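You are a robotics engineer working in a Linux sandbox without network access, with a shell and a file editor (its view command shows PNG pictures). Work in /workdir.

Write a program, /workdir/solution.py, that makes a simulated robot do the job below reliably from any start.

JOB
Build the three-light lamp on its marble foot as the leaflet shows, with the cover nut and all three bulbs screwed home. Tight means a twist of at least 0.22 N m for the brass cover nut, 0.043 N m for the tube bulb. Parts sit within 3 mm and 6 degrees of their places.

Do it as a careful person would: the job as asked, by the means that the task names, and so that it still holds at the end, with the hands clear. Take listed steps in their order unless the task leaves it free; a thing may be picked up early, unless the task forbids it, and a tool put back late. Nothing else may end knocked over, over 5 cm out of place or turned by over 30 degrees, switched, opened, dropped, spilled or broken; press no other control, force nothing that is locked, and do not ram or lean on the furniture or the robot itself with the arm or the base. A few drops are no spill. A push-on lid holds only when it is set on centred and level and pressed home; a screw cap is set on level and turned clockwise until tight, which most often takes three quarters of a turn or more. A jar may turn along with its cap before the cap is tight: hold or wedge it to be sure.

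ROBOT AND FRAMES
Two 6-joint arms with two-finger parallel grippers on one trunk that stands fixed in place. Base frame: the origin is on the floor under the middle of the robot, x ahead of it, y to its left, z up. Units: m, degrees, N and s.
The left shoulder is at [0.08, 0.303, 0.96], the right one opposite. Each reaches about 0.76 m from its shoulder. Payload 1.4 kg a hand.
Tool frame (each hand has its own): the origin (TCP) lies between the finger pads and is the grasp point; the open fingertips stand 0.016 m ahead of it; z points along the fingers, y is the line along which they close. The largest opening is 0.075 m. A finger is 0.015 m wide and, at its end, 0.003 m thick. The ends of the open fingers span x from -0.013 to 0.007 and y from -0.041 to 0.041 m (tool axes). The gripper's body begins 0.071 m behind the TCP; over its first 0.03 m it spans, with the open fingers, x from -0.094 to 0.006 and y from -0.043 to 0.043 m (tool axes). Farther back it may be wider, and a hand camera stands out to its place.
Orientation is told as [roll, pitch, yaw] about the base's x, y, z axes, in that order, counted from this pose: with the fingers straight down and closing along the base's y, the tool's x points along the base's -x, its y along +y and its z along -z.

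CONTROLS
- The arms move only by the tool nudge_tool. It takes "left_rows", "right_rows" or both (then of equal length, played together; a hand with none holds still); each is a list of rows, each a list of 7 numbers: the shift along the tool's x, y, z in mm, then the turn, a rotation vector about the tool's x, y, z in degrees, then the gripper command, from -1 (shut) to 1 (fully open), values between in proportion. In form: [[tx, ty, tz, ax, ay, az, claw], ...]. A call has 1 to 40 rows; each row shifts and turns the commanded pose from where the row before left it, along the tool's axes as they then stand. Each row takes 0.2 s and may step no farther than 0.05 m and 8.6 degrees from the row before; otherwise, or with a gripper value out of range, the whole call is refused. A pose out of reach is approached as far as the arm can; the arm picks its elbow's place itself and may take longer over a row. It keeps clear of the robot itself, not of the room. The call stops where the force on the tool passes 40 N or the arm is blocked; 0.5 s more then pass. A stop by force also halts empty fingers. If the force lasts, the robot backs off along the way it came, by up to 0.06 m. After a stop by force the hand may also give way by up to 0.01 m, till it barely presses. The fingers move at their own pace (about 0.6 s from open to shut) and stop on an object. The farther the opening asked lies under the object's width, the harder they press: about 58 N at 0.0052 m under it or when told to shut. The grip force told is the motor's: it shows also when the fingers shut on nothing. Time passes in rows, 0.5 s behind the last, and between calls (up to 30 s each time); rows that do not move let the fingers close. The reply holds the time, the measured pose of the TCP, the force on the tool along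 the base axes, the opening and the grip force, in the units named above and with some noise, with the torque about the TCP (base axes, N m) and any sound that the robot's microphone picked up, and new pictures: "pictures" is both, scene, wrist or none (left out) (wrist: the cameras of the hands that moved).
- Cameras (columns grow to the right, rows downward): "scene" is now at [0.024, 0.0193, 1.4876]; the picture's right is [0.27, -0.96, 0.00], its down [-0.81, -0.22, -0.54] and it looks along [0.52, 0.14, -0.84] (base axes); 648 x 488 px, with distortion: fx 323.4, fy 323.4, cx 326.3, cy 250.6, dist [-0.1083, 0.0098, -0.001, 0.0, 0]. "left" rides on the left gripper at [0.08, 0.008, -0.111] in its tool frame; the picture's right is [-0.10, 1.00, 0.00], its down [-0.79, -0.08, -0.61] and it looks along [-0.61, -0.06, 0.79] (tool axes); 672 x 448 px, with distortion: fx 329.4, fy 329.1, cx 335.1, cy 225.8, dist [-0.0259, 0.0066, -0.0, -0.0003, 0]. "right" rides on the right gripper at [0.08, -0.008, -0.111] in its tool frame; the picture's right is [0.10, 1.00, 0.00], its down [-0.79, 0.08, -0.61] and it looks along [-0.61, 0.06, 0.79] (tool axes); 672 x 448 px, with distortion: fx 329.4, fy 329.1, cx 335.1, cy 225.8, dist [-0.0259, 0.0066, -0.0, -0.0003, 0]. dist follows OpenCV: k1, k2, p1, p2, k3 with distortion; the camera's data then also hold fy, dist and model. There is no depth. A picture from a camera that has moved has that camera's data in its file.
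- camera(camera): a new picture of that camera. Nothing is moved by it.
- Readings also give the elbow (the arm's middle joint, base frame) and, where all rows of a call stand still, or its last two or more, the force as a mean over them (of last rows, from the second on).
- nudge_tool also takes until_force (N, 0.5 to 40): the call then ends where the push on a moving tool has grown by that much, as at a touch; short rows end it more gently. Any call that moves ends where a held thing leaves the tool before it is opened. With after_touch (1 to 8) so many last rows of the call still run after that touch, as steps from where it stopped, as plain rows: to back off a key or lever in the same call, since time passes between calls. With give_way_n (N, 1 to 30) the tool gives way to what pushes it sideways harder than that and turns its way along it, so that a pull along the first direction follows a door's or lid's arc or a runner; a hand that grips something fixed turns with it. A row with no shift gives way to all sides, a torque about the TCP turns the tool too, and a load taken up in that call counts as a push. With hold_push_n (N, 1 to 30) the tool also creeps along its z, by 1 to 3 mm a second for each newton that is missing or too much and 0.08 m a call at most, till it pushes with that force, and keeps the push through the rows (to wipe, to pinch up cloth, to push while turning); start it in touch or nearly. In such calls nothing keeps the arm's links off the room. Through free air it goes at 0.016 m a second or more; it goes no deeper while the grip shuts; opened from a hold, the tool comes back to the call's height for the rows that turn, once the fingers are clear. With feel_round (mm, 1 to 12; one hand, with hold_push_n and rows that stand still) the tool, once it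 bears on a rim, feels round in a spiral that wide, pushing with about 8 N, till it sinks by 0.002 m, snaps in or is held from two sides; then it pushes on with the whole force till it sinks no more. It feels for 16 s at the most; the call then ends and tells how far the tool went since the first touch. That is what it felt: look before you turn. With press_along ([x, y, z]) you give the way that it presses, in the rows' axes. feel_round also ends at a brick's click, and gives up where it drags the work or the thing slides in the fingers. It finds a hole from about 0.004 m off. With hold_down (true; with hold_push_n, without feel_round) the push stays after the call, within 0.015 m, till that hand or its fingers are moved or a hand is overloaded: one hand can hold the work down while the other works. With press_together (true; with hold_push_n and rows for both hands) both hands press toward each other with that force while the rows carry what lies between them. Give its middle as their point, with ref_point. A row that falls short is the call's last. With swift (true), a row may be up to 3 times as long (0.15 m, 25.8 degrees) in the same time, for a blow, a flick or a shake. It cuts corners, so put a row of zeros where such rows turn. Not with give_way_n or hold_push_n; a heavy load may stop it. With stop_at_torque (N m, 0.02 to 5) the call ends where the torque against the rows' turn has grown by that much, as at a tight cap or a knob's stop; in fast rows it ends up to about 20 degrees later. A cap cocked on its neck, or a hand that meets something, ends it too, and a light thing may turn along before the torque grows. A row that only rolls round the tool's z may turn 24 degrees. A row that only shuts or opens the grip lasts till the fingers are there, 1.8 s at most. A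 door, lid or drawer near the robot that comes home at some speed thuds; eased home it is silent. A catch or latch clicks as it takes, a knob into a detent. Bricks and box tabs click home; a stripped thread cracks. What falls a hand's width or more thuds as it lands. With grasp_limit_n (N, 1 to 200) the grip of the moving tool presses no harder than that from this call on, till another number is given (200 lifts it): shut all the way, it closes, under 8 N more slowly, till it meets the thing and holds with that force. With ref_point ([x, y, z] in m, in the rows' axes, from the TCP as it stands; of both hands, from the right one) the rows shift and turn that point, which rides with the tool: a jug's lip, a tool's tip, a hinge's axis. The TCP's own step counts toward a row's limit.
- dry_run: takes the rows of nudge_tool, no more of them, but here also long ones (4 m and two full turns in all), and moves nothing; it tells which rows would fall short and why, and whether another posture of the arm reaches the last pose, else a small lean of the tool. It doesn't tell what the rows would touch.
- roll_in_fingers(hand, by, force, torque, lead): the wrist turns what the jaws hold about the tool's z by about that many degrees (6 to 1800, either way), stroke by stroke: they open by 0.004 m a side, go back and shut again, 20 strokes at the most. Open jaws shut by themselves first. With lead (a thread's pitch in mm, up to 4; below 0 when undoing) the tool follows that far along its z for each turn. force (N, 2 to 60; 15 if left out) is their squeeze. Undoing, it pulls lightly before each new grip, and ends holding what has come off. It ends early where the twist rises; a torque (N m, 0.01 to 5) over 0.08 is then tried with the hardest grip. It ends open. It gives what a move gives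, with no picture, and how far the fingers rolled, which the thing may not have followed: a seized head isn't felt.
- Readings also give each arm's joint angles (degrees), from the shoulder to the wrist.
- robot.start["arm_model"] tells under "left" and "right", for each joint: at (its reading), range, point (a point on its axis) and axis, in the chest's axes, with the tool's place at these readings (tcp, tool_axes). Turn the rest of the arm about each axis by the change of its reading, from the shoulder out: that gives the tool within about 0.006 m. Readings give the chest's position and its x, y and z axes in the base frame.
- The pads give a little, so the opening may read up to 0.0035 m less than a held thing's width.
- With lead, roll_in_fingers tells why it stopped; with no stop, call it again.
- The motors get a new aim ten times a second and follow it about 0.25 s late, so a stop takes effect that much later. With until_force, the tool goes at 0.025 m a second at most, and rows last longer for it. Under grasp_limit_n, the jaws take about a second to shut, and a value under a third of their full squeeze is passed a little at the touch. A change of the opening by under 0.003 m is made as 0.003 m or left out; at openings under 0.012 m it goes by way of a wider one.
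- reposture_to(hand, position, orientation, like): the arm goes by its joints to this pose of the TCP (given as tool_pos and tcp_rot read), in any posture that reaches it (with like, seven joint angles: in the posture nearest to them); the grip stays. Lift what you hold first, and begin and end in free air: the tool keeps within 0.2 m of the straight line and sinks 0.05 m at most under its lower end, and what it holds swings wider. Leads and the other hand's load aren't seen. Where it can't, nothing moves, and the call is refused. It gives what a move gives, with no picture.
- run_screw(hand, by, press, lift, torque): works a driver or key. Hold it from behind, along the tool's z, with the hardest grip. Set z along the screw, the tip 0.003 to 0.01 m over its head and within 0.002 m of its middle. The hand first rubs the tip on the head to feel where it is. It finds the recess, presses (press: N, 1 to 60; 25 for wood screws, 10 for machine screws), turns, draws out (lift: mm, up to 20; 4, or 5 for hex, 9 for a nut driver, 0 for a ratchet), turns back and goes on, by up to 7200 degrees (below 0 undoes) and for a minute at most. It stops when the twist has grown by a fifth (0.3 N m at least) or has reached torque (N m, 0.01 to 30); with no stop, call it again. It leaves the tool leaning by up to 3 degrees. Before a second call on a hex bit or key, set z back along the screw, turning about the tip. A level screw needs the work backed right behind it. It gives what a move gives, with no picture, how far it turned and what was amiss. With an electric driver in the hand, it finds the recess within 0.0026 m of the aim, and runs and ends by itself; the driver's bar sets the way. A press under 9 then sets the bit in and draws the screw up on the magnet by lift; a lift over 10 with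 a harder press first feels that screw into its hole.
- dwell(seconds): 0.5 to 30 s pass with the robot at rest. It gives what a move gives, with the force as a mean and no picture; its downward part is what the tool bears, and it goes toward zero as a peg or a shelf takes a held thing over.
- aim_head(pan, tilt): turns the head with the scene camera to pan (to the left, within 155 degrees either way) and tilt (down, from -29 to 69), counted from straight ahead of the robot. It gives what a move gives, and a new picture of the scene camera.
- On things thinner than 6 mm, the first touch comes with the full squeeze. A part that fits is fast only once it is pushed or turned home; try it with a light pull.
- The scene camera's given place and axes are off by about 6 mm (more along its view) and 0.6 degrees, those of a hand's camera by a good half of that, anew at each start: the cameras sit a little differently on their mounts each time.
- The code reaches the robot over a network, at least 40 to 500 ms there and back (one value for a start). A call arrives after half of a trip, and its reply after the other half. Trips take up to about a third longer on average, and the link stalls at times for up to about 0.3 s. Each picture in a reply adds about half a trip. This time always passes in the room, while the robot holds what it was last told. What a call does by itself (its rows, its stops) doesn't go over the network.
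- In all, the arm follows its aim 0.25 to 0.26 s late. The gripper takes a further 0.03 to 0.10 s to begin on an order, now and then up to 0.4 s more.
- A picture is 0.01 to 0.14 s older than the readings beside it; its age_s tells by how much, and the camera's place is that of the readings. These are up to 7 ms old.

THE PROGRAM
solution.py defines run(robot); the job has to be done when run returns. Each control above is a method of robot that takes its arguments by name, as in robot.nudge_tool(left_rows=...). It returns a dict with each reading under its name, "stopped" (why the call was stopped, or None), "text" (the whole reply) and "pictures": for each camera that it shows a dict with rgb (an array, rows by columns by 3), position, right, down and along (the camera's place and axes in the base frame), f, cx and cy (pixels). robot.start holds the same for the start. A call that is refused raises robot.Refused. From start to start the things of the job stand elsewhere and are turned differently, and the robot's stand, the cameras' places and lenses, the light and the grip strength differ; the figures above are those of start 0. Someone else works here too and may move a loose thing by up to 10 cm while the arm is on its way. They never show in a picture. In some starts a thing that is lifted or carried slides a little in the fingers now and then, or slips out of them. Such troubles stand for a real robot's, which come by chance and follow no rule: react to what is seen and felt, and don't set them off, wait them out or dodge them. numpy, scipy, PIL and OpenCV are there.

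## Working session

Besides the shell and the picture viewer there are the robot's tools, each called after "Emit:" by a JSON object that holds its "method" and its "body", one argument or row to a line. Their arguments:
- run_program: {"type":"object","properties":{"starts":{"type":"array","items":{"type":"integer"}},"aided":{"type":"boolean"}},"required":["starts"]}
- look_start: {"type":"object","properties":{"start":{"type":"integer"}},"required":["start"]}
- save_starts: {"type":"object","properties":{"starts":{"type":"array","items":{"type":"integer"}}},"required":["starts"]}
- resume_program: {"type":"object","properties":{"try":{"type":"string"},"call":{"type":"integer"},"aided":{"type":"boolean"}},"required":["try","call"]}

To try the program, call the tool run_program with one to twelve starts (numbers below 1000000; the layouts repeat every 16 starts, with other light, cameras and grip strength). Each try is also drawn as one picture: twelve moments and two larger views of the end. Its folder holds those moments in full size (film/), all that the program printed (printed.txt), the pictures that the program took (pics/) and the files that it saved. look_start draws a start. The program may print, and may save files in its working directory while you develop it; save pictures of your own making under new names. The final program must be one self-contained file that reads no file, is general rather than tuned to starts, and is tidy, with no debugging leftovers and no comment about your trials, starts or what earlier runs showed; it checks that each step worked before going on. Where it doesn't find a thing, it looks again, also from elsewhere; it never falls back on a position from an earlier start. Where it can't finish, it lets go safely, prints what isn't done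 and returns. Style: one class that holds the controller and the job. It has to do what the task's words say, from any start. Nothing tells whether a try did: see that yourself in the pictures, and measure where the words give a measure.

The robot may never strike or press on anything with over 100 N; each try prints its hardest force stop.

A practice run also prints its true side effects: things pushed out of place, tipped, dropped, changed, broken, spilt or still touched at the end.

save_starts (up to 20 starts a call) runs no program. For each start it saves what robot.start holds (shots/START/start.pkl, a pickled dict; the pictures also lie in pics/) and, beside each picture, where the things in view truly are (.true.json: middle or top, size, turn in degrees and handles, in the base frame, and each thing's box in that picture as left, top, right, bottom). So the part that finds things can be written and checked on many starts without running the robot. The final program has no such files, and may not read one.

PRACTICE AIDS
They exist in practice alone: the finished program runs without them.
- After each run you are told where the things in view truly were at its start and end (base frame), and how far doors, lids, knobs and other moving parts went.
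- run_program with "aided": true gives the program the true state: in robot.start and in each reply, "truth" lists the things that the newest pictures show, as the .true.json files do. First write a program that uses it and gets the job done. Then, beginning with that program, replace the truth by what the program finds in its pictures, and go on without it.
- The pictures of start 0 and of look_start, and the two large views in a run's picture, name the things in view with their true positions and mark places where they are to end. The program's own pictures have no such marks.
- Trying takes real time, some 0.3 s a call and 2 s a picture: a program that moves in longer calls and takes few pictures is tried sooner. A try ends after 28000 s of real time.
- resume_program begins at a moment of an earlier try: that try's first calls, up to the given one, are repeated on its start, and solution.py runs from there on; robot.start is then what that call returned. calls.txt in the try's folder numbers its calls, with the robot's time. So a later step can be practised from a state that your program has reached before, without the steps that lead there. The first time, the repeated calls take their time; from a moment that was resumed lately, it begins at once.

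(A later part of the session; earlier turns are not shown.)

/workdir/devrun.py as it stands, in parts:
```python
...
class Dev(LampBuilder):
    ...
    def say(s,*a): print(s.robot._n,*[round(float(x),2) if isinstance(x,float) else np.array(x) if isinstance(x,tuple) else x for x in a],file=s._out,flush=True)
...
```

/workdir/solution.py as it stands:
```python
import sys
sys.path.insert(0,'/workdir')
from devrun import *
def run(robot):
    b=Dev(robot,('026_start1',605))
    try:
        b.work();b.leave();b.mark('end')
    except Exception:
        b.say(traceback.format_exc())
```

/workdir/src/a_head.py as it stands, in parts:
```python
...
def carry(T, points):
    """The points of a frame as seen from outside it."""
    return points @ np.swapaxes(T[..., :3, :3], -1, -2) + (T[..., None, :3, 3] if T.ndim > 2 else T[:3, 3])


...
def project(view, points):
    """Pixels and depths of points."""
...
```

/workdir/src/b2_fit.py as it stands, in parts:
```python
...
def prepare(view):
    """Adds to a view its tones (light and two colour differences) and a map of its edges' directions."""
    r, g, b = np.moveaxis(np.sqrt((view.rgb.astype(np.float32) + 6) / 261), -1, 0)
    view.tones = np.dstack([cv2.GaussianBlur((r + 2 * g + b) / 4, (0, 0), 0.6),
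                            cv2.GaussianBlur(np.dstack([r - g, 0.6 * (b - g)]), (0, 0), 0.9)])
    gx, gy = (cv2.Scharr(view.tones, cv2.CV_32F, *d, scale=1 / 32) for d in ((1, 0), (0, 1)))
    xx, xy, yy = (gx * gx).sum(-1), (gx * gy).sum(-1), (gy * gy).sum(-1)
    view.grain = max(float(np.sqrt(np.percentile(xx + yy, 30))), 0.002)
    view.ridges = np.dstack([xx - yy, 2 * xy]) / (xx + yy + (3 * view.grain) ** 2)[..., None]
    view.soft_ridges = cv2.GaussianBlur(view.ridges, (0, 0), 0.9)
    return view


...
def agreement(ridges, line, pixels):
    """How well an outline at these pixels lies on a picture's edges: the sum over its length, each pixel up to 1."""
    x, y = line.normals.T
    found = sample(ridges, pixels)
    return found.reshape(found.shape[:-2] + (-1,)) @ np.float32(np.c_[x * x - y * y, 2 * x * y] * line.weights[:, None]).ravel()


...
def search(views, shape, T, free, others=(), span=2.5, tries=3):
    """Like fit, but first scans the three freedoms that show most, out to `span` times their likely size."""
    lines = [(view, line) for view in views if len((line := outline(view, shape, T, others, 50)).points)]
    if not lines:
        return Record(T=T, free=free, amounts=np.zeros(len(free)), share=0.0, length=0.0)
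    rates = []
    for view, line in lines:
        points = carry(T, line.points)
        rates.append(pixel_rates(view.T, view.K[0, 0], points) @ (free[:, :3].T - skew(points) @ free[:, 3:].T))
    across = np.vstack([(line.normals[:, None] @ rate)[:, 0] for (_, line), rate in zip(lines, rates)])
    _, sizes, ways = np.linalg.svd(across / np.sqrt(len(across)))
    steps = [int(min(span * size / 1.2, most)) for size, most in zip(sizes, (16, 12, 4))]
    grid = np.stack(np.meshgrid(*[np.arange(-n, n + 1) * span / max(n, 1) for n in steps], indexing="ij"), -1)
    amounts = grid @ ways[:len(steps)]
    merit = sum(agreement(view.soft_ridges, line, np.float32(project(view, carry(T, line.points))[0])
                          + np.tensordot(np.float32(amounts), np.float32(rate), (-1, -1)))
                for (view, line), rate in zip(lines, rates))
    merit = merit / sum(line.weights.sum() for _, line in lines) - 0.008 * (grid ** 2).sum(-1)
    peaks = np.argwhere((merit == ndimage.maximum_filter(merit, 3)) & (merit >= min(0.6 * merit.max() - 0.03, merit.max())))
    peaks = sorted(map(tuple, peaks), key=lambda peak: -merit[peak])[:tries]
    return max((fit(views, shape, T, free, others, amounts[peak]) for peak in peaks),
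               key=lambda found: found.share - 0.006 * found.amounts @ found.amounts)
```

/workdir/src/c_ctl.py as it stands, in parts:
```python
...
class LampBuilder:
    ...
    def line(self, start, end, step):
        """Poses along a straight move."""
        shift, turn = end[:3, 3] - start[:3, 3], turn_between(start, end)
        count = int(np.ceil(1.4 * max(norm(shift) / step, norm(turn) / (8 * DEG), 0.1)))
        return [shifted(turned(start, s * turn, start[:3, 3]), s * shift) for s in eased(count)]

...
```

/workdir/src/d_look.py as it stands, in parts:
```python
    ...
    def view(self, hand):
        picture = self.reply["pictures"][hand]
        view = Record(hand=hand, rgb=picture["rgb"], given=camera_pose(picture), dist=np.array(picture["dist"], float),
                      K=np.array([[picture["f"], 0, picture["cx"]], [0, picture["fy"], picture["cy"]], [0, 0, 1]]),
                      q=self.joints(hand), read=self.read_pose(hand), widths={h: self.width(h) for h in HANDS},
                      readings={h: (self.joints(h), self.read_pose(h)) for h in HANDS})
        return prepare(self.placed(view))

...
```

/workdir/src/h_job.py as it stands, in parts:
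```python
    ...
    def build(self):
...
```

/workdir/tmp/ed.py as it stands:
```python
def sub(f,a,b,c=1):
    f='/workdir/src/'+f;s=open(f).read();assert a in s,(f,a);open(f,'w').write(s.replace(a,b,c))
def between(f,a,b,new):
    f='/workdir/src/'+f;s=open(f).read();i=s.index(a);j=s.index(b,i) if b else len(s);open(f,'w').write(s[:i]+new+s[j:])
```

```bash
cd /workdir && df -h . | tail -1 && du -sh runs runs/028_start1/* runs/024_start1 && python - <<'E'
import sys; sys.path.insert(0,'tmp')
from ed import *
sub('b2_fit.py',"""    view.soft_ridges = cv2.GaussianBlur(view.ridges, (0, 0), 0.9)
""","")
sub('b2_fit.py',"""    merit = sum(agreement(view.soft_ridges, line, np.float32(project(view, carry(T, line.points))[0])
                          + np.tensordot(np.float32(amounts), np.float32(rate), (-1, -1)))
""","""    merit = sum(agreement(cv2.GaussianBlur(view.ridges, (0, 0), 0.9), line,
                          np.float32(project(view, carry(T, line.points))[0])
                          + np.tensordot(np.float32(amounts), np.float32(rate), (-1, -1)))
""")
E
OMP_NUM_THREADS=1 python tmp/mem.py; cat > sol_dev.py <<'E'
import sys
sys.path.insert(0,'/workdir')
from devrun import *
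def run(robot):
    b=Dev(robot)
    try:
        b.build()
    except Exception:
        b.say(traceback.format_exc());print('CRASH',traceback.format_exc()[-600:])
E
cp sol_dev.py solution.py; env | grep -i thread
```

```text
/dev/vda        252G  2.8G   79G   4% /
1.3G	runs
import 88 1 88
load 115 1 115
views 266 2 266
ba 331 10 294
map 379 22 313
site 379 22 313
```

Emit:
{"method": "run_program", "body": {
  "starts": [0,2,3,4,5,6,7,8]
}}

```text
start 0: the program ran to its end; ended at 528 s after 207 calls; force stops 0; side effects: none; picture: runs/029_start0/film.png
truly, at the start (base frame, m): marble lamp foot middle [0.459, 0.216, 0.799], turned 2.0 degrees; turned red column middle [0.319, -0.221, 0.769], turned 145.0 degrees; brass arm hub middle [0.356, 0.088, 0.751], turned 32.0 degrees; black lamp arm middle [0.411, -0.098, 0.78], turned -129.0 degrees; brass drip cup middle [0.338, 0.5, 0.745], turned -7.0 degrees; cream candle sleeve middle [0.291, 0.326, 0.765], turned -117.0 degrees; indigo candle shade middle [0.32, 0.6, 0.775], turned -90.0 degrees; black lamp arm middle [0.506, 0.033, 0.78], turned -4.0 degrees; brass drip cup middle [0.379, 0.349, 0.745], turned 33.0 degrees; cream candle sleeve middle [0.317, 0.73, 0.765], turned -89.0 degrees; indigo candle shade middle [0.472, 0.597, 0.775], turned -110.0 degrees; black lamp arm middle [0.239, 0.117, 0.78], turned -114.0 degrees; brass drip cup middle [0.497, 0.362, 0.745], turned -64.0 degrees; cream candle sleeve middle [0.328, 0.245, 0.765], turned 114.0 degrees; indigo candle shade middle [0.476, 0.466, 0.775], turned -92.0 degrees; brass cover nut middle [0.304, -0.052, 0.761], turned 99.0 degrees
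truly, at the end (base frame, m): marble lamp foot middle [0.333, -0.023, 0.799], turned 10.0 degrees; turned red column middle [0.333, -0.023, 0.793], turned 155.0 degrees; brass arm hub middle [0.333, -0.023, 0.833], turned 99.0 degrees; black lamp arm middle [0.394, -0.013, 0.868], turned 10.0 degrees; brass drip cup middle [0.338, 0.5, 0.745], turned -7.0 degrees; cream candle sleeve middle [0.291, 0.326, 0.765], turned -117.0 degrees; indigo candle shade middle [0.32, 0.6, 0.775], turned -90.0 degrees; black lamp arm middle [0.331, -0.229, 0.78], turned -38.0 degrees; brass drip cup middle [0.379, 0.349, 0.745], turned 33.0 degrees; cream candle sleeve middle [0.317, 0.73, 0.765], turned -89.0 degrees; black lamp arm middle [0.239, 0.117, 0.78], turned -114.0 degrees; brass drip cup middle [0.497, 0.362, 0.745], turned -64.0 degrees; cream candle sleeve middle [0.328, 0.245, 0.765], turned 114.0 degrees; indigo candle shade middle [0.476, 0.466, 0.775], turned -92.0 degrees; brass cover nut middle [0.319, 0.418, 0.761], turned 88.0 degrees; tube bulb middle [0.431, -0.22, 0.752], turned -115.0 degrees
Setback: the hub doesn't go on.
Setback: the arm isn't down on its seat.
Setback: no free way for the left hand.
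Setback: the left hand was stopped on its way.
Not done: 2 x arm, 1 x nut, 3 x cup, 3 x sleeve, 3 x bulb, 3 x shade

start 2: the program ran to its end; ended at 790 s after 282 calls; force stops 0; side effects: none; picture: runs/029_start2/film.png
truly, at the start (base frame, m): marble lamp foot middle [0.48, 0.18, 0.799], turned -90.0 degrees; turned red column middle [0.403, 0.033, 0.769], turned 48.0 degrees; brass arm hub middle [0.319, 0.047, 0.751], turned 5.0 degrees; black lamp arm middle [0.427, -0.183, 0.78], turned 45.0 degrees; brass drip cup middle [0.354, 0.13, 0.745], turned 54.0 degrees; cream candle sleeve middle [0.362, 0.4, 0.765], turned 45.0 degrees; indigo candle shade middle [0.36, 0.648, 0.775], turned 109.0 degrees; black lamp arm middle [0.304, -0.108, 0.78], turned -80.0 degrees; brass drip cup middle [0.437, 0.335, 0.745], turned 19.0 degrees; cream candle sleeve middle [0.348, 0.33, 0.765], turned -10.0 degrees; indigo candle shade middle [0.521, 0.606, 0.775], turned 148.0 degrees; black lamp arm middle [0.513, -0.138, 0.78], turned 86.0 degrees; brass drip cup middle [0.526, 0.302, 0.745], turned -121.0 degrees; cream candle sleeve middle [0.314, 0.266, 0.765], turned 154.0 degrees; indigo candle shade middle [0.542, 0.417, 0.775], turned -94.0 degrees; brass cover nut middle [0.375, -0.072, 0.761], turned 2.0 degrees
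truly, at the end (base frame, m): marble lamp foot middle [0.367, -0.064, 0.799], turned 13.0 degrees; turned red column middle [0.367, -0.064, 0.793], turned -2.0 degrees; brass arm hub middle [0.367, -0.063, 0.833], turned 87.0 degrees; black lamp arm middle [0.45, 0.107, 0.78], turned 35.0 degrees; brass drip cup middle [0.354, 0.13, 0.745], turned 54.0 degrees; cream candle sleeve middle [0.362, 0.4, 0.765], turned 45.0 degrees; indigo candle shade middle [0.36, 0.648, 0.775], turned 109.0 degrees; black lamp arm middle [0.417, 0.443, 0.78], turned -62.0 degrees; brass drip cup middle [0.437, 0.335, 0.745], turned 19.0 degrees; cream candle sleeve middle [0.348, 0.33, 0.765], turned -10.0 degrees; black lamp arm middle [0.513, -0.138, 0.78], turned 86.0 degrees; brass drip cup middle [0.526, 0.302, 0.745], turned -121.0 degrees; cream candle sleeve middle [0.314, 0.266, 0.765], turned 154.0 degrees; indigo candle shade middle [0.542, 0.417, 0.775], turned -94.0 degrees; brass cover nut middle [0.466, -0.245, 0.761], turned 122.0 degrees; tube bulb middle [0.543, -0.275, 0.752], turned -56.0 degrees
Setback: no way to move the bulb.
Setback: the foot isn't where it was.
Setback: the hub slipped out of the fingers.
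Setback: the arm doesn't go on.
Setback: the arm doesn't go on.
Setback: the arm doesn't go on.
Not done: 3 x arm, 1 x nut, 3 x cup, 3 x sleeve, 3 x bulb, 3 x shade

start 3: the program ran to its end; ended at 843 s after 293 calls; force stops 0; side effects: none; picture: runs/029_start3/film.png
truly, at the start (base frame, m): marble lamp foot middle [0.423, 0.057, 0.799], turned -178.0 degrees; turned red column middle [0.368, -0.149, 0.769], turned -87.0 degrees; brass arm hub middle [0.281, -0.143, 0.751], turned -58.0 degrees; black lamp arm middle [0.283, -0.294, 0.78], turned -84.0 degrees; brass drip cup middle [0.342, 0.189, 0.745], turned 166.0 degrees; cream candle sleeve middle [0.302, 0.095, 0.765], turned 65.0 degrees; indigo candle shade middle [0.311, 0.53, 0.775], turned 48.0 degrees; black lamp arm middle [0.324, -0.06, 0.78], turned 167.0 degrees; brass drip cup middle [0.236, 0.205, 0.745], turned 160.0 degrees; cream candle sleeve middle [0.301, 0.356, 0.765], turned 84.0 degrees; indigo candle shade middle [0.454, 0.496, 0.775], turned 87.0 degrees; black lamp arm middle [0.437, -0.387, 0.78], turned -79.0 degrees; brass drip cup middle [0.426, 0.191, 0.745], turned -84.0 degrees; cream candle sleeve middle [0.307, 0.257, 0.765], turned -6.0 degrees; indigo candle shade middle [0.491, 0.341, 0.775], turned -82.0 degrees; brass cover nut middle [0.469, -0.117, 0.761], turned 167.0 degrees
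truly, at the end (base frame, m): marble lamp foot middle [0.383, 0.028, 0.799], turned -106.0 degrees; turned red column middle [0.383, 0.028, 0.793], turned -16.0 degrees; brass arm hub middle [0.384, 0.028, 0.833], turned 38.0 degrees; black lamp arm middle [0.421, -0.019, 0.87], turned -51.0 degrees; brass drip cup middle [0.419, 0.116, 0.861], turned -84.0 degrees; cream candle sleeve middle [0.302, 0.095, 0.765], turned 65.0 degrees; indigo candle shade middle [0.311, 0.53, 0.775], turned 48.0 degrees; black lamp arm middle [0.325, 0.019, 0.87], turned -170.0 degrees; brass drip cup middle [0.236, 0.205, 0.745], turned 160.0 degrees; cream candle sleeve middle [0.301, 0.356, 0.765], turned 84.0 degrees; indigo candle shade middle [0.454, 0.496, 0.775], turned 87.0 degrees; black lamp arm middle [0.406, 0.083, 0.87], turned 68.0 degrees; brass drip cup middle [0.443, -0.046, 0.861], turned -102.0 degrees; cream candle sleeve middle [0.307, 0.257, 0.765], turned -6.0 degrees; indigo candle shade middle [0.491, 0.341, 0.775], turned -82.0 degrees; brass cover nut middle [0.383, 0.028, 0.866], turned 73.0 degrees
Setback: no way to move the cup.
Setback: the fingers met something beside the column.
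Setback: the arm can't be brought to its seat as it is held.
Setback: no way to move the cup.
Setback: no way to move the cup.
Setback: no way to move the cup.
Not done: 1 x cup, 3 x sleeve, 3 x bulb, 3 x shade

start 4: the program ran to its end; ended at 385 s after 147 calls; force stops 0; side effects: none; picture: runs/029_start4/film.png
truly, at the start (base frame, m): marble lamp foot middle [0.446, 0.015, 0.799], turned -10.0 degrees; turned red column middle [0.475, -0.136, 0.769], turned -84.0 degrees; brass arm hub middle [0.375, -0.153, 0.751], turned 60.0 degrees; black lamp arm middle [0.297, 0.009, 0.78], turned -172.0 degrees; brass drip cup middle [0.312, 0.188, 0.745], turned -137.0 degrees; cream candle sleeve middle [0.283, 0.083, 0.765], turned -71.0 degrees; indigo candle shade middle [0.325, 0.519, 0.775], turned -19.0 degrees; black lamp arm middle [0.296, -0.281, 0.78], turned -19.0 degrees; brass drip cup middle [0.363, 0.356, 0.745], turned 44.0 degrees; cream candle sleeve middle [0.269, 0.307, 0.765], turned 59.0 degrees; indigo candle shade middle [0.473, 0.498, 0.775], turned 161.0 degrees; black lamp arm middle [0.421, -0.276, 0.78], turned 90.0 degrees; brass drip cup middle [0.397, 0.166, 0.745], turned -103.0 degrees; cream candle sleeve middle [0.455, 0.235, 0.765], turned -94.0 degrees; indigo candle shade middle [0.488, 0.345, 0.775], turned -95.0 degrees; brass cover nut middle [0.258, -0.197, 0.761], turned 137.0 degrees
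truly, at the end (base frame, m): marble lamp foot middle [0.323, -0.045, 0.799], turned 23.0 degrees; turned red column middle [0.324, -0.045, 0.793], turned -52.0 degrees; brass arm hub middle [0.323, -0.045, 0.833], turned 119.0 degrees; black lamp arm middle [0.377, -0.015, 0.868], turned 29.0 degrees; brass drip cup middle [0.312, 0.188, 0.745], turned -137.0 degrees; cream candle sleeve middle [0.283, 0.083, 0.765], turned -71.0 degrees; indigo candle shade middle [0.325, 0.519, 0.775], turned -19.0 degrees; black lamp arm middle [0.323, -0.107, 0.868], turned -90.0 degrees; brass drip cup middle [0.363, 0.356, 0.745], turned 44.0 degrees; cream candle sleeve middle [0.269, 0.307, 0.765], turned 59.0 degrees; indigo candle shade middle [0.473, 0.498, 0.775], turned 161.0 degrees; black lamp arm middle [0.535, -0.03, 0.752], turned 155.0 degrees; brass drip cup middle [0.397, 0.166, 0.745], turned -103.0 degrees; cream candle sleeve middle [0.455, 0.235, 0.765], turned -94.0 degrees; indigo candle shade middle [0.488, 0.345, 0.775], turned -95.0 degrees; brass cover nut middle [0.258, -0.197, 0.761], turned 137.0 degrees
Setback: the arm isn't on its seat.
Setback: no way to move the arm.
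Setback: no way to move the arm.
Setback: no way to move the arm.
Not done: 1 x arm, 1 x nut, 3 x cup, 3 x sleeve, 3 x bulb, 3 x shade

start 5: the program ran to its end; ended at 1929 s after 699 calls; force stops 0; side effects: none; picture: runs/029_start5/film.png
truly, at the start (base frame, m): marble lamp foot middle [0.466, 0.114, 0.799], turned 92.0 degrees; turned red column middle [0.249, 0.016, 0.769], turned -8.0 degrees; brass arm hub middle [0.377, -0.354, 0.751], turned 163.0 degrees; black lamp arm middle [0.312, -0.25, 0.78], turned -158.0 degrees; brass drip cup middle [0.377, 0.302, 0.745], turned -13.0 degrees; cream candle sleeve middle [0.348, 0.186, 0.765], turned 165.0 degrees; indigo candle shade middle [0.308, 0.566, 0.775], turned -32.0 degrees; black lamp arm middle [0.315, 0.021, 0.78], turned 94.0 degrees; brass drip cup middle [0.452, 0.586, 0.745], turned -77.0 degrees; cream candle sleeve middle [0.288, 0.319, 0.765], turned -92.0 degrees; indigo candle shade middle [0.477, 0.481, 0.775], turned -85.0 degrees; black lamp arm middle [0.393, -0.059, 0.78], turned 120.0 degrees; brass drip cup middle [0.48, 0.229, 0.745], turned -83.0 degrees; cream candle sleeve middle [0.255, 0.204, 0.765], turned 96.0 degrees; indigo candle shade middle [0.478, 0.342, 0.775], turned -86.0 degrees; brass cover nut middle [0.5, -0.101, 0.761], turned 12.0 degrees
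truly, at the end (base frame, m): marble lamp foot middle [0.351, 0.062, 0.799], turned 105.0 degrees; turned red column middle [0.351, 0.062, 0.793], turned 2.0 degrees; brass arm hub middle [0.351, 0.062, 0.833], turned -22.0 degrees; black lamp arm middle [0.328, 0.007, 0.87], turned -113.0 degrees; brass drip cup middle [0.444, 0.077, 0.861], turned -4.0 degrees; indigo candle shade middle [0.293, 0.136, 0.928], turned -93.0 degrees; black lamp arm middle [0.41, 0.071, 0.87], turned 9.0 degrees; brass drip cup middle [0.315, -0.025, 0.861], turned 171.0 degrees; indigo candle shade middle [0.446, 0.076, 0.928], turned -115.0 degrees; black lamp arm middle [0.315, 0.109, 0.87], turned 127.0 degrees; indigo candle shade middle [0.315, -0.026, 0.928], turned -137.0 degrees; brass cover nut middle [0.351, 0.062, 0.866], turned 0.0 degrees; tube bulb middle [0.445, 0.077, 0.925], turned 18.0 degrees; tube bulb middle [0.314, -0.026, 0.925], turned 62.0 degrees; tube bulb middle [0.293, 0.137, 0.925], turned 168.0 degrees; three-hole bulb holder middle [0.525, -0.265, 0.75], turned -90.0 degrees
Setback: the right hand was stopped on its way.
Setback: the bulb isn't down on its seat.
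Setback: the bulb isn't where it was.
Setback: the shade wasn't between the fingers.
Setback: the shade wasn't between the fingers.
The lamp is built.

start 6: the program ran to its end; ended at 1355 s after 586 calls; force stops 0; side effects: none; picture: runs/029_start6/film.png
truly, at the start (base frame, m): marble lamp foot middle [0.504, 0.19, 0.799], turned 74.0 degrees; turned red column middle [0.462, -0.143, 0.769], turned -97.0 degrees; brass arm hub middle [0.489, -0.005, 0.751], turned 86.0 degrees; black lamp arm middle [0.378, 0.046, 0.78], turned -157.0 degrees; brass drip cup middle [0.351, 0.515, 0.745], turned 156.0 degrees; cream candle sleeve middle [0.331, 0.397, 0.765], turned 177.0 degrees; indigo candle shade middle [0.391, 0.626, 0.775], turned 80.0 degrees; black lamp arm middle [0.324, -0.251, 0.78], turned 92.0 degrees; brass drip cup middle [0.434, 0.341, 0.745], turned -14.0 degrees; cream candle sleeve middle [0.345, 0.132, 0.765], turned 9.0 degrees; indigo candle shade middle [0.533, 0.65, 0.775], turned -48.0 degrees; black lamp arm middle [0.479, -0.22, 0.78], turned -157.0 degrees; brass drip cup middle [0.533, 0.348, 0.745], turned -103.0 degrees; cream candle sleeve middle [0.285, 0.262, 0.765], turned 126.0 degrees; indigo candle shade middle [0.528, 0.486, 0.775], turned -106.0 degrees; brass cover nut middle [0.336, -0.145, 0.761], turned -160.0 degrees
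truly, at the end (base frame, m): marble lamp foot middle [0.366, -0.026, 0.799], turned 132.0 degrees; turned red column middle [0.366, -0.026, 0.793], turned -37.0 degrees; brass arm hub middle [0.366, -0.026, 0.833], turned 29.0 degrees; black lamp arm middle [0.306, -0.026, 0.87], turned 179.0 degrees; brass drip cup middle [0.417, 0.054, 0.861], turned 65.0 degrees; cream candle sleeve middle [0.417, 0.054, 0.884], turned 75.0 degrees; indigo candle shade middle [0.391, 0.626, 0.775], turned 80.0 degrees; black lamp arm middle [0.397, 0.024, 0.87], turned 58.0 degrees; brass drip cup middle [0.413, -0.109, 0.861], turned -73.0 degrees; cream candle sleeve middle [0.271, -0.026, 0.884], turned 0.0 degrees; indigo candle shade middle [0.533, 0.65, 0.775], turned -48.0 degrees; black lamp arm middle [0.395, -0.078, 0.87], turned -60.0 degrees; brass drip cup middle [0.272, -0.025, 0.861], turned -113.0 degrees; cream candle sleeve middle [0.412, -0.109, 0.884], turned 166.0 degrees; indigo candle shade middle [0.528, 0.486, 0.775], turned -106.0 degrees; brass cover nut middle [0.366, -0.026, 0.866], turned -119.0 degrees
Setback: no way to move the bulb.
Setback: the arm isn't on its seat.
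Setback: the sleeve isn't where it was.
Setback: the fingers met something beside the bulb.
Setback: no way to move the bulb.
Setback: no way to move the bulb.
Setback: no way to move the bulb.
Not done: 1 x bulb, 3 x shade

start 7: the program ran to its end; ended at 565 s after 182 calls; force stops 0; side effects: none; picture: runs/029_start7/film.png
truly, at the start (base frame, m): marble lamp foot middle [0.416, 0.023, 0.799], turned 4.0 degrees; turned red column middle [0.196, -0.156, 0.769], turned 97.0 degrees; brass arm hub middle [0.364, -0.155, 0.751], turned -97.0 degrees; black lamp arm middle [0.278, -0.267, 0.78], turned 16.0 degrees; brass drip cup middle [0.241, 0.283, 0.745], turned -87.0 degrees; cream candle sleeve middle [0.428, 0.158, 0.765], turned -87.0 degrees; indigo candle shade middle [0.246, 0.531, 0.775], turned 171.0 degrees; black lamp arm middle [0.264, 0.021, 0.78], turned 155.0 degrees; brass drip cup middle [0.354, 0.197, 0.745], turned -57.0 degrees; cream candle sleeve middle [0.248, 0.164, 0.765], turned 123.0 degrees; indigo candle shade middle [0.418, 0.55, 0.775], turned -133.0 degrees; black lamp arm middle [0.306, -0.372, 0.78], turned -178.0 degrees; brass drip cup middle [0.457, 0.249, 0.745], turned -75.0 degrees; cream candle sleeve middle [0.356, 0.274, 0.765], turned 30.0 degrees; indigo candle shade middle [0.388, 0.412, 0.775], turned -91.0 degrees; brass cover nut middle [0.273, -0.11, 0.761], turned 5.0 degrees
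truly, at the end (base frame, m): marble lamp foot middle [0.392, 0.006, 0.799], turned 23.0 degrees; turned red column middle [0.392, 0.006, 0.793], turned -73.0 degrees; brass arm hub middle [0.391, 0.006, 0.833], turned -128.0 degrees; black lamp arm middle [0.53, 0.149, 0.753], turned -85.0 degrees; brass drip cup middle [0.241, 0.283, 0.745], turned -87.0 degrees; cream candle sleeve middle [0.428, 0.158, 0.765], turned -87.0 degrees; indigo candle shade middle [0.246, 0.531, 0.775], turned 171.0 degrees; black lamp arm middle [0.429, 0.062, 0.793], turned 17.0 degrees; brass drip cup middle [0.354, 0.197, 0.745], turned -57.0 degrees; cream candle sleeve middle [0.248, 0.164, 0.765], turned 123.0 degrees; indigo candle shade middle [0.418, 0.55, 0.775], turned -133.0 degrees; black lamp arm middle [0.306, -0.372, 0.78], turned -178.0 degrees; brass drip cup middle [0.457, 0.249, 0.745], turned -75.0 degrees; cream candle sleeve middle [0.356, 0.274, 0.765], turned 30.0 degrees; indigo candle shade middle [0.388, 0.412, 0.775], turned -91.0 degrees; brass cover nut middle [0.273, -0.11, 0.761], turned 5.0 degrees
Setback: the arm isn't on its seat.
Setback: the arm isn't on its seat.
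Setback: can't find arm.
Not done: 3 x arm, 1 x nut, 3 x cup, 3 x sleeve, 3 x bulb, 3 x shade

start 8: the program ran to its end; ended at 1526 s after 658 calls; force stops 0; side effects: none; picture: runs/029_start8/film.png
truly, at the start (base frame, m): marble lamp foot middle [0.568, 0.111, 0.799], turned 168.0 degrees; turned red column middle [0.482, -0.037, 0.769], turned -163.0 degrees; brass arm hub middle [0.368, -0.072, 0.751], turned 18.0 degrees; black lamp arm middle [0.391, -0.34, 0.78], turned 17.0 degrees; brass drip cup middle [0.435, 0.194, 0.745], turned 99.0 degrees; cream candle sleeve middle [0.393, 0.275, 0.765], turned -9.0 degrees; indigo candle shade middle [0.439, 0.547, 0.775], turned -91.0 degrees; black lamp arm middle [0.441, -0.174, 0.78], turned -30.0 degrees; brass drip cup middle [0.529, 0.245, 0.745], turned -94.0 degrees; cream candle sleeve middle [0.388, 0.365, 0.765], turned -103.0 degrees; indigo candle shade middle [0.589, 0.536, 0.775], turned -8.0 degrees; black lamp arm middle [0.54, -0.176, 0.78], turned -67.0 degrees; brass drip cup middle [0.604, 0.262, 0.745], turned -87.0 degrees; cream candle sleeve middle [0.491, 0.329, 0.765], turned -29.0 degrees; indigo candle shade middle [0.588, 0.374, 0.775], turned -99.0 degrees; brass cover nut middle [0.417, 0.067, 0.761], turned -151.0 degrees
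truly, at the end (base frame, m): marble lamp foot middle [0.417, 0.053, 0.799], turned -171.0 degrees; turned red column middle [0.417, 0.053, 0.793], turned -135.0 degrees; brass arm hub middle [0.417, 0.053, 0.833], turned 2.0 degrees; black lamp arm middle [0.365, 0.081, 0.87], turned 152.0 degrees; brass drip cup middle [0.334, 0.097, 0.861], turned 79.0 degrees; cream candle sleeve middle [0.421, -0.042, 0.884], turned -90.0 degrees; indigo candle shade middle [0.421, -0.043, 0.928], turned -151.0 degrees; black lamp arm middle [0.468, 0.084, 0.87], turned 31.0 degrees; brass drip cup middle [0.421, -0.042, 0.861], turned -135.0 degrees; cream candle sleeve middle [0.499, 0.102, 0.884], turned -134.0 degrees; indigo candle shade middle [0.334, 0.097, 0.928], turned -48.0 degrees; black lamp arm middle [0.419, -0.007, 0.87], turned -88.0 degrees; brass drip cup middle [0.498, 0.102, 0.861], turned -109.0 degrees; indigo candle shade middle [0.499, 0.102, 0.928], turned -120.0 degrees; brass cover nut middle [0.417, 0.053, 0.866], turned 31.0 degrees; tube bulb middle [0.498, 0.102, 0.925], turned -159.0 degrees
Setback: the foot isn't where it was.
The lamp is built.
```

```bash
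cd /workdir && cat > lg <<'E'
#!/bin/bash
# lg <run>_start<n> from to [all]
f=runs/$1/dev.txt
awk -v a=${2:-0} -v b=${3:-99999} '($1+0>=a && $1+0<=b) || $1 !~ /^[0-9]+$/' $f | if [ -z "$4" ]; then grep -v "  fit\|settle\|hold moved\|view \|opened\| back "; else cat; fi | cut -c1-200
E
chmod +x lg; ./lg 029_start7 0 200
```

```text
11 found [] {}
11 site [0.4 0. ] 20 3.72 5.28
11 ===== foot 3 clock 49.0 real 103 cpu 23
11 leg bulb table right 10.33
13 rests bulb [0.  2.4 0.8]
15 rests bulb [ 0.6 -1.   0.1]
17 gripped bulb right -105.0 [-0.6 -1.3 -1.3] -1.4 14.7
22 set down [ 2.3  0.3 -0.9] [-0.2 -0.3 -0.1] [-0.9, 1.4, 2.0]
24 rests bulb [ 0.  -1.4  0.3]
24 ===== foot 3 clock 111.0 real 149 cpu 24
24 leg foot table left 0.01
26 rests foot [ 0.8 -1.1  0.7]
28 rests foot [ 0.7 -0.9  0.2]
30 gripped foot left 22.0 [ 1.5  0.2 -0.2] 0.2 57.7
34 set down [ 3.6 -4.   1.6] [-0.4 -0.3 -0.5] [-2.6, -0.6, 2.1]
36 rests foot [-3.1  0.1  1.9]
36 ===== column 3 clock 142.2 real 176 cpu 26
36 leg column table right 5.08
38 rests column [0.4 0.1 2.7]
41 rests column [ 0.3 -0.4 -0. ]
43 gripped column right -30.0 [-0.1 -1.1  0.5] -1.8 27.4
47 set down [-0.2  1.   1.7] [ 0.4 -0.4 -0.3] [0.8, 0.7, 2.1]
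49 rests column [0.2 0.7 2.4]
49 ===== column 3 clock 177.5 real 208 cpu 28
49 leg column direct left 0.01
51 rests column [ 0.  -2.3 -1.1]
55 rests column [ 0.7 -1.5 -1.3]
57 gripped column left 22.0 [ 0.8  0.2 -0.3] -1.8 28.3
58 ===== mount column 3 clock 204.6 real 229 cpu 29
63 lamp [0.  1.8 1.5] 0.0 0.95 1
63 sight left [-0.  -0.7 -0.8] [-0.4 -0.8 -0.2] [1.7 0.3 1. ]
63 sight right [-0.5  2.4 -0.2] [-0.1  0.3 -0. ] [0.3 2.5 0.7]
63 miss [ -2.5  -3.3 108.5]
68 lamp [-0.  -0.1  1.4] 0.0 0.94 1
68 sight left [ 0.2  0.  -0.9] [-0.3 -0.4 -0.1] [1.7 0.3 1. ]
68 sight right [-0.4  1.5 -0.7] [ 0.2  0.6 -0.1] [0.3 2.5 0.9]
68 miss [ 0.4  0.6 98.5]
72 entered [-0.7 -1.  -2. ] [-0.1, -0.1, 0.2]
73 spiral [-0.1 -0.3 -5.6] [0.2, -0.6, 0.6]
74 lowered [ 1.  -0.6 -0.2] [-1.2, -0.4, -0.5]
77 lamp [ 0.5 -0.6  1.9] 0.0 0.77 1
77 seated [ 1.1 -0.5 -1.4] 0.0 0.73 694
77 seated [-0.2 -0.3 -1.2] 0.0 0.79 304
77 ===== hub 3 clock 250.7 real 284 cpu 31
77 leg hub direct left 0.01
79 rests hub [-0.3 -1.5  1.1]
81 rests hub [ 1.5 -0.  -0.4]
83 gripped hub left 22.0 [-0.8 -0.9 -0.7] -0.3 33.0
84 ===== mount hub 3 clock 268.7 real 297 cpu 32
90 lamp [ 0. -0.  1.] 0.0 0.8 1
90 sight left [-0.1 -0.4 -0.5] [ 0.9 -0.5 -0.7] [0.3 1.  0.8]
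90 sight right [1.4 2.8 0.4] [ 0.1  0.9 -1.3] [1.2 0.8 0.7]
90 miss [ 1.2  1.  47. ]
94 entered [ 0.5 -0.3 -4.5] [-1.0, 1.0, -2.0]
95 lowered [ 0.4 -1.   0.9] [1.4, 0.4, 0.4]
98 lamp [0.5 0.9 1.2] 0.0 0.8 1
98 seated [-0.1 -2.7 -1.6] 0.0 0.63 1001
98 seated [ 2.6  0.1 -0.7] 0.01 0.62 643
98 ===== arm 0 clock 297.4 real 331 cpu 33
98 leg arm direct right 0.32
100 rests arm [ 0.7  0.6 -1.6]
102 rests arm [-0.1  1.  -0.2]
104 gripped arm right 30.0 [0.5 0.3 1.5] -0.7 38.9
105 ===== mount arm 0 clock 315.8 real 346 cpu 34
110 lamp [ 3.9 -2.4 -2.8] 0.34 0.59 2
110 sight left [-1.9 -4.5  1.7] [-3.1  0.  -0.4] [1.6 0.4 0.7]
110 miss [-7.2 -1.9 28.2]
115 lamp [-0.   0.1 -2.9] 0.06 0.61 2
115 sight left [-1.   0.5  0.6] [ 0.3  0.4 -0.7] [1.6 0.4 0.7]
115 miss [-0.2  0.8 21.1]
119 entered [ 4.   0.7 -3.5] [-1.1, -0.7, 0.8]
120 spiral [ 1.5 -0.4 -4.7] [0.4, 1.4, 1.5]
121 lowered [5.5 0.8 3.6] [0.6, 0.0, 2.0]
124 lamp [-5.6  3.2  1.2] -0.23 0.74 1
124 seated [-2.1  1.9 -4.7] 3.0 0.07 871
124 seated [-1.1 -8.1 -4.8] 2.99 0.15 535
124 seated [-0.6 -0.4 -6.6] 9.16 0.08 845
124 seated [-1.3 -2.3  7.4] 18.73 0.17 495
124 SETBACK the arm isn't on its seat
127 ===== arm 0 clock 362.6 real 403 cpu 36
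130 found [('arm', 0.44, 96)] {}
130 ===== arm 0 clock 376.7 real 417 cpu 41
130 leg arm direct right 1.58
132 rests arm [-2.   1.9 -0.6]
134 rests arm [-0.4  0.2 -0.4]
136 gripped arm right 30.0 [ 0.3 -0.1 -2.9] -0.7 38.6
137 ===== mount arm 0 clock 396.3 real 432 cpu 42
142 lamp [ 0.6 -4.6 -0.1] 0.35 0.54 2
142 sight left [-2.3 -1.6  2.1] [-0.4 -0.7 -0.9] [0.5 1.5 0.5]
142 miss [-1.3  6.  29.9]
147 lamp [ 0.2  0.2 -0.1] -0.41 0.59 2
147 sight left [-0.9 -0.9 -0.5] [-1.1  0.5 -1.5] [0.5 1.5 0.5]
147 miss [-2.3 -1.8 15.5]
151 entered [ 1.1 -1.1 -3.4] [0.8, 0.2, 0.8]
152 spiral [ 2.7  1.6 -6. ] [0.7, 0.1, 1.5]
153 lowered [6.5 1.9 1.8] [1.1, 0.2, 1.3]
156 lamp [-0.1 -1.  -0.4] 0.64 0.5 2
156 seated [ 1.3  7.2 -6.1] 3.0 0.12 661
156 seated [-1.4 -0.6 -7.3] 3.01 0.14 665
156 seated [ -1.3  -6.5 -14.5] 7.26 0.22 626
156 seated [ 0.7 -0.9  8.9] 10.38 0.28 594
156 SETBACK the arm isn't on its seat
159 ===== arm 0 clock 445.8 real 492 cpu 44
162 found [] {'arm': 1}
164 lamp [-0.7 -2.3 -1.1] 0.19 0.55 1
164 seated [-0.2 -2.9 -0.2] 3.0 0.14 815
164 seated [ 1.1 -0.1  1.1] 3.0 0.03 600
164 seated [ -1.6  -0.9 -15.7] 8.15 0.16 797
164 seated [-2.8  2.3 20.3] 14.51 0.13 545
180 found [] {'arm': 1}
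180 SETBACK can't find arm
182 ===== end clock 565.4 real 585 cpu 66
```

```bash
cd /workdir && ./lg 029_start7 105 124 all; cat fits.py; python fits.py runs/029_start7 105 124 6
```

```text
105   fit held arm r 0.71 1144 [ 0.2 -0.1 -0.4 -0.4 -0.5  0.2 -0. ]
105 hold moved arm [-1.   0.5  0.1] [-0.4 -1.5  0.3]
105 ===== mount arm 0 clock 315.8 real 346 cpu 34
106 view left 0.74 [-7.8 24.6 22.5]
108 settle right [-0.2 -1.4 -2.5] [-0.7  0.2 -0.1]
110   fit parts3 r 0.74 43 [-0.3  0.6  0.3 -0.1]
110   fit parts3 l 0.59 1046 [ 1.3 -0.8 -1.9  0.2]
110 lamp [ 3.9 -2.4 -2.8] 0.34 0.59 2
110   fit parts3 r -0.53 10 [-0.  0.  0. -0. -0.  0.]
110   fit held arm r 0.66 1157 [ 0.4  0.2 -0.5  0.1 -0.  -0.  -0.1]
110   fit parts3 l 0.59 1039 [ 0.3 -0.1 -0.4  0.1  0.1 -0.3]
110   fit held arm l 0.61 536 [ 1.3 -0.7 -0.1  1.1  1.  -0.5 -0.2]
110   fit near l 0.51 567 [-0.2  0.2 -0.  -0.5  0.3 -0.1]
110   fit near l 0.6 239 [0.3 0.2 0.4 0.2 0.1 0.1]
110 sight left [-1.9 -4.5  1.7] [-3.1  0.  -0.4] [1.6 0.4 0.7]
110 hold moved arm [ 4.5 -1.  -2.7] [ 1.5  2.7 -0.4]
110 miss [-7.2 -1.9 28.2]
111 settle right [-1.1 -1.2 -2. ] [-0.7  0.1 -0. ]
112 settle right [0.4 0.8 0.2] [ 0.2 -0.  -0.2]
113 settle right [0.2 0.4 2.2] [ 0.1 -0.2  0.1]
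115   fit parts3 r 0.72 42 [-1.4  0.8  0.6  0.1]
115   fit parts3 l 0.61 1039 [-0.   0.  -1.9  0. ]
115 lamp [-0.   0.1 -2.9] 0.06 0.61 2
115   fit parts3 r 0.0 0 [0. 0. 0. 0. 0. 0.]
115   fit held arm r 0.67 1163 [-0.5 -0.4  0.  -1.  -1.   0.6 -0. ]
115   fit parts3 l 0.62 1033 [ 0.2 -0.  -0.2  0.1  0.2  0.2]
115   fit held arm l 0.62 519 [ 0.1 -0.2  0.2 -0.2  0.1  0.2 -0.2]
115   fit near l 0.56 479 [-0.3  0.1 -0.1 -0.7  0.2 -0.1]
115   fit near l 0.66 231 [0.1 0.  0.1 0.2 0.1 0.2]
115 sight left [-1.   0.5  0.6] [ 0.3  0.4 -0.7] [1.6 0.4 0.7]
115 hold moved arm [ 0.4  0.4 -0.6] [-0.  -0.1  0.9]
115 miss [-0.2  0.8 21.1]
116 settle right [-0.2 -0.6 -1.8] [-0.   0.2  0.1]
117 settle right [ 0.8 -0.4  1.5] [ 0.  -0.1  0.1]
118 settle right [-1.9  1.   1. ] [-0.  -0.   0.2]
119 entered [ 4.   0.7 -3.5] [-1.1, -0.7, 0.8]
120 spiral [ 1.5 -0.4 -4.7] [0.4, 1.4, 1.5]
121 lowered [5.5 0.8 3.6] [0.6, 0.0, 2.0]
124   fit parts3 r 0.74 228 [-1.9  1.1  0.8 -0.1]
124 lamp [-5.6  3.2  1.2] -0.23 0.74 1
124   fit parts3 r 0.75 173 [ 0.1  0.1  0.1  0.4 -0.2 -0. ]
124   fit seated r 0.07 871 [-1.2 -0.5 -0.3  0.   0.   0.8]
124 seated [-2.1  1.9 -4.7] 3.0 0.07 871
124   fit parts3 l 0.66 967 [ 2.1 -1.3 -2.5  0.1  0.2  0.3]
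124   fit seated l 0.15 535 [-0.1 -1.  -0.4  0.   0.  -2.6]
124 seated [-1.1 -8.1 -4.8] 2.99 0.15 535
124   fit parts3 r 0.75 173 [ 0.1  0.1  0.1  0.4 -0.2 -0. ]
124   fit seated r 0.08 845 [-0.2 -0.6 -0.7 -0.8 -0.4  0.4]
124 seated [-0.6 -0.4 -6.6] 9.16 0.08 845
124   fit parts3 l 0.66 967 [ 2.1 -1.3 -2.5  0.1  0.2  0.3]
124   fit seated l 0.17 495 [-0.3 -0.3 -1.9  1.8 -1.1 -0.6]
124 seated [-1.3 -2.3  7.4] 18.73 0.17 495
124 SETBACK the arm isn't on its seat
import sys,glob,cv2,os
from mont import montage
fs=[f for f in sorted(glob.glob(f'runs/{sys.argv[1]}/fits/*.jpg')) if int(sys.argv[2])<=int(os.path.basename(f)[:4])<=int(sys.argv[3])]
montage([cv2.imread(f) for f in fs],int(sys.argv[4]) if len(sys.argv)>4 else 5,float(sys.argv[5]) if len(sys.argv)>5 else 1)Traceback (most recent call last):
  File "/workdir/fits.py", line 4, in <module>
    montage([cv2.imread(f) for f in fs],int(sys.argv[4]) if len(sys.argv)>4 else 5,float(sys.argv[5]) if len(sys.argv)>5 else 1)
    ~~~~~~~^^^^^^^^^^^^^^^^^^^^^^^^^^^^^^^^^^^^^^^^^^^^^^^^^^^^^^^^^^^^^^^^^^^^^^^^^^^^^^^^^^^^^^^^^^^^^^^^^^^^^^^^^^^^^^^^^^^^^
  File "/workdir/mont.py", line 5, in montage
    H=max(i.shape[0] for i in ims);W=max(i.shape[1] for i in ims)
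ValueError: max() iterable argument is empty
```

View /workdir/tmp/a.png

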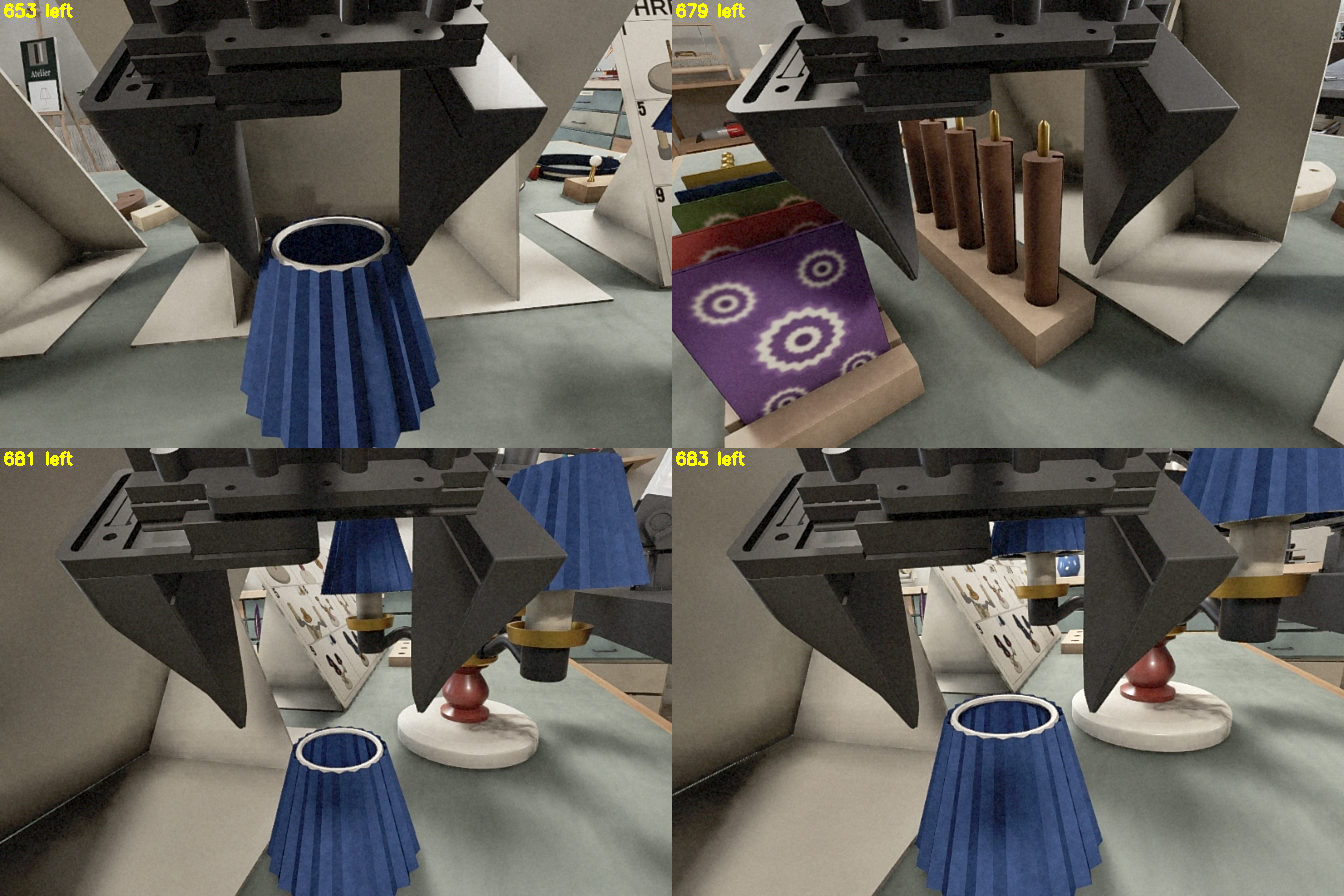

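```bash
cd /workdir && cat tmp/pics.py; python fits.py 029_start7 110 124 6 0.75; cp tmp/a.png tmp/b.png; python tmp/pics.py 029_start7 114,115,123,124 2
```

```text
import sys;sys.path.insert(0,'/workdir')
import cv2,numpy as np,glob
from devlib import load
from mont import tag
run=glob.glob('/workdir/runs/'+sys.argv[1]+'*')[0];want=[int(x) for x in sys.argv[2].split(',')];cols=int(sys.argv[3]) if len(sys.argv)>3 else 3
box=[int(x) for x in sys.argv[4].split(',')] if len(sys.argv)>4 else None
L=load(run+'/log.pkl',False);ims=[]
for e in L:
    if e['n'] in want:
        for c,p in (e['r'].get('pictures') or {}).items():
            im=cv2.imdecode(p['rgb'],1)[::-1,::-1,::-1].copy()
            if box: im=im[box[1]:box[3],box[0]:box[2]]
            w=1344//cols;im=cv2.resize(im,(w,im.shape[0]*w//im.shape[1]),interpolation=cv2.INTER_CUBIC)
            ims.append(tag((255*(im/255.)**.7).astype(np.uint8),f"{e['n']} {c}"))
while len(ims)%cols: ims.append(ims[0]*0)
cv2.imwrite('/workdir/tmp/a.png',np.vstack([np.hstack(ims[i:i+cols]) for i in range(0,len(ims),cols)]))
```

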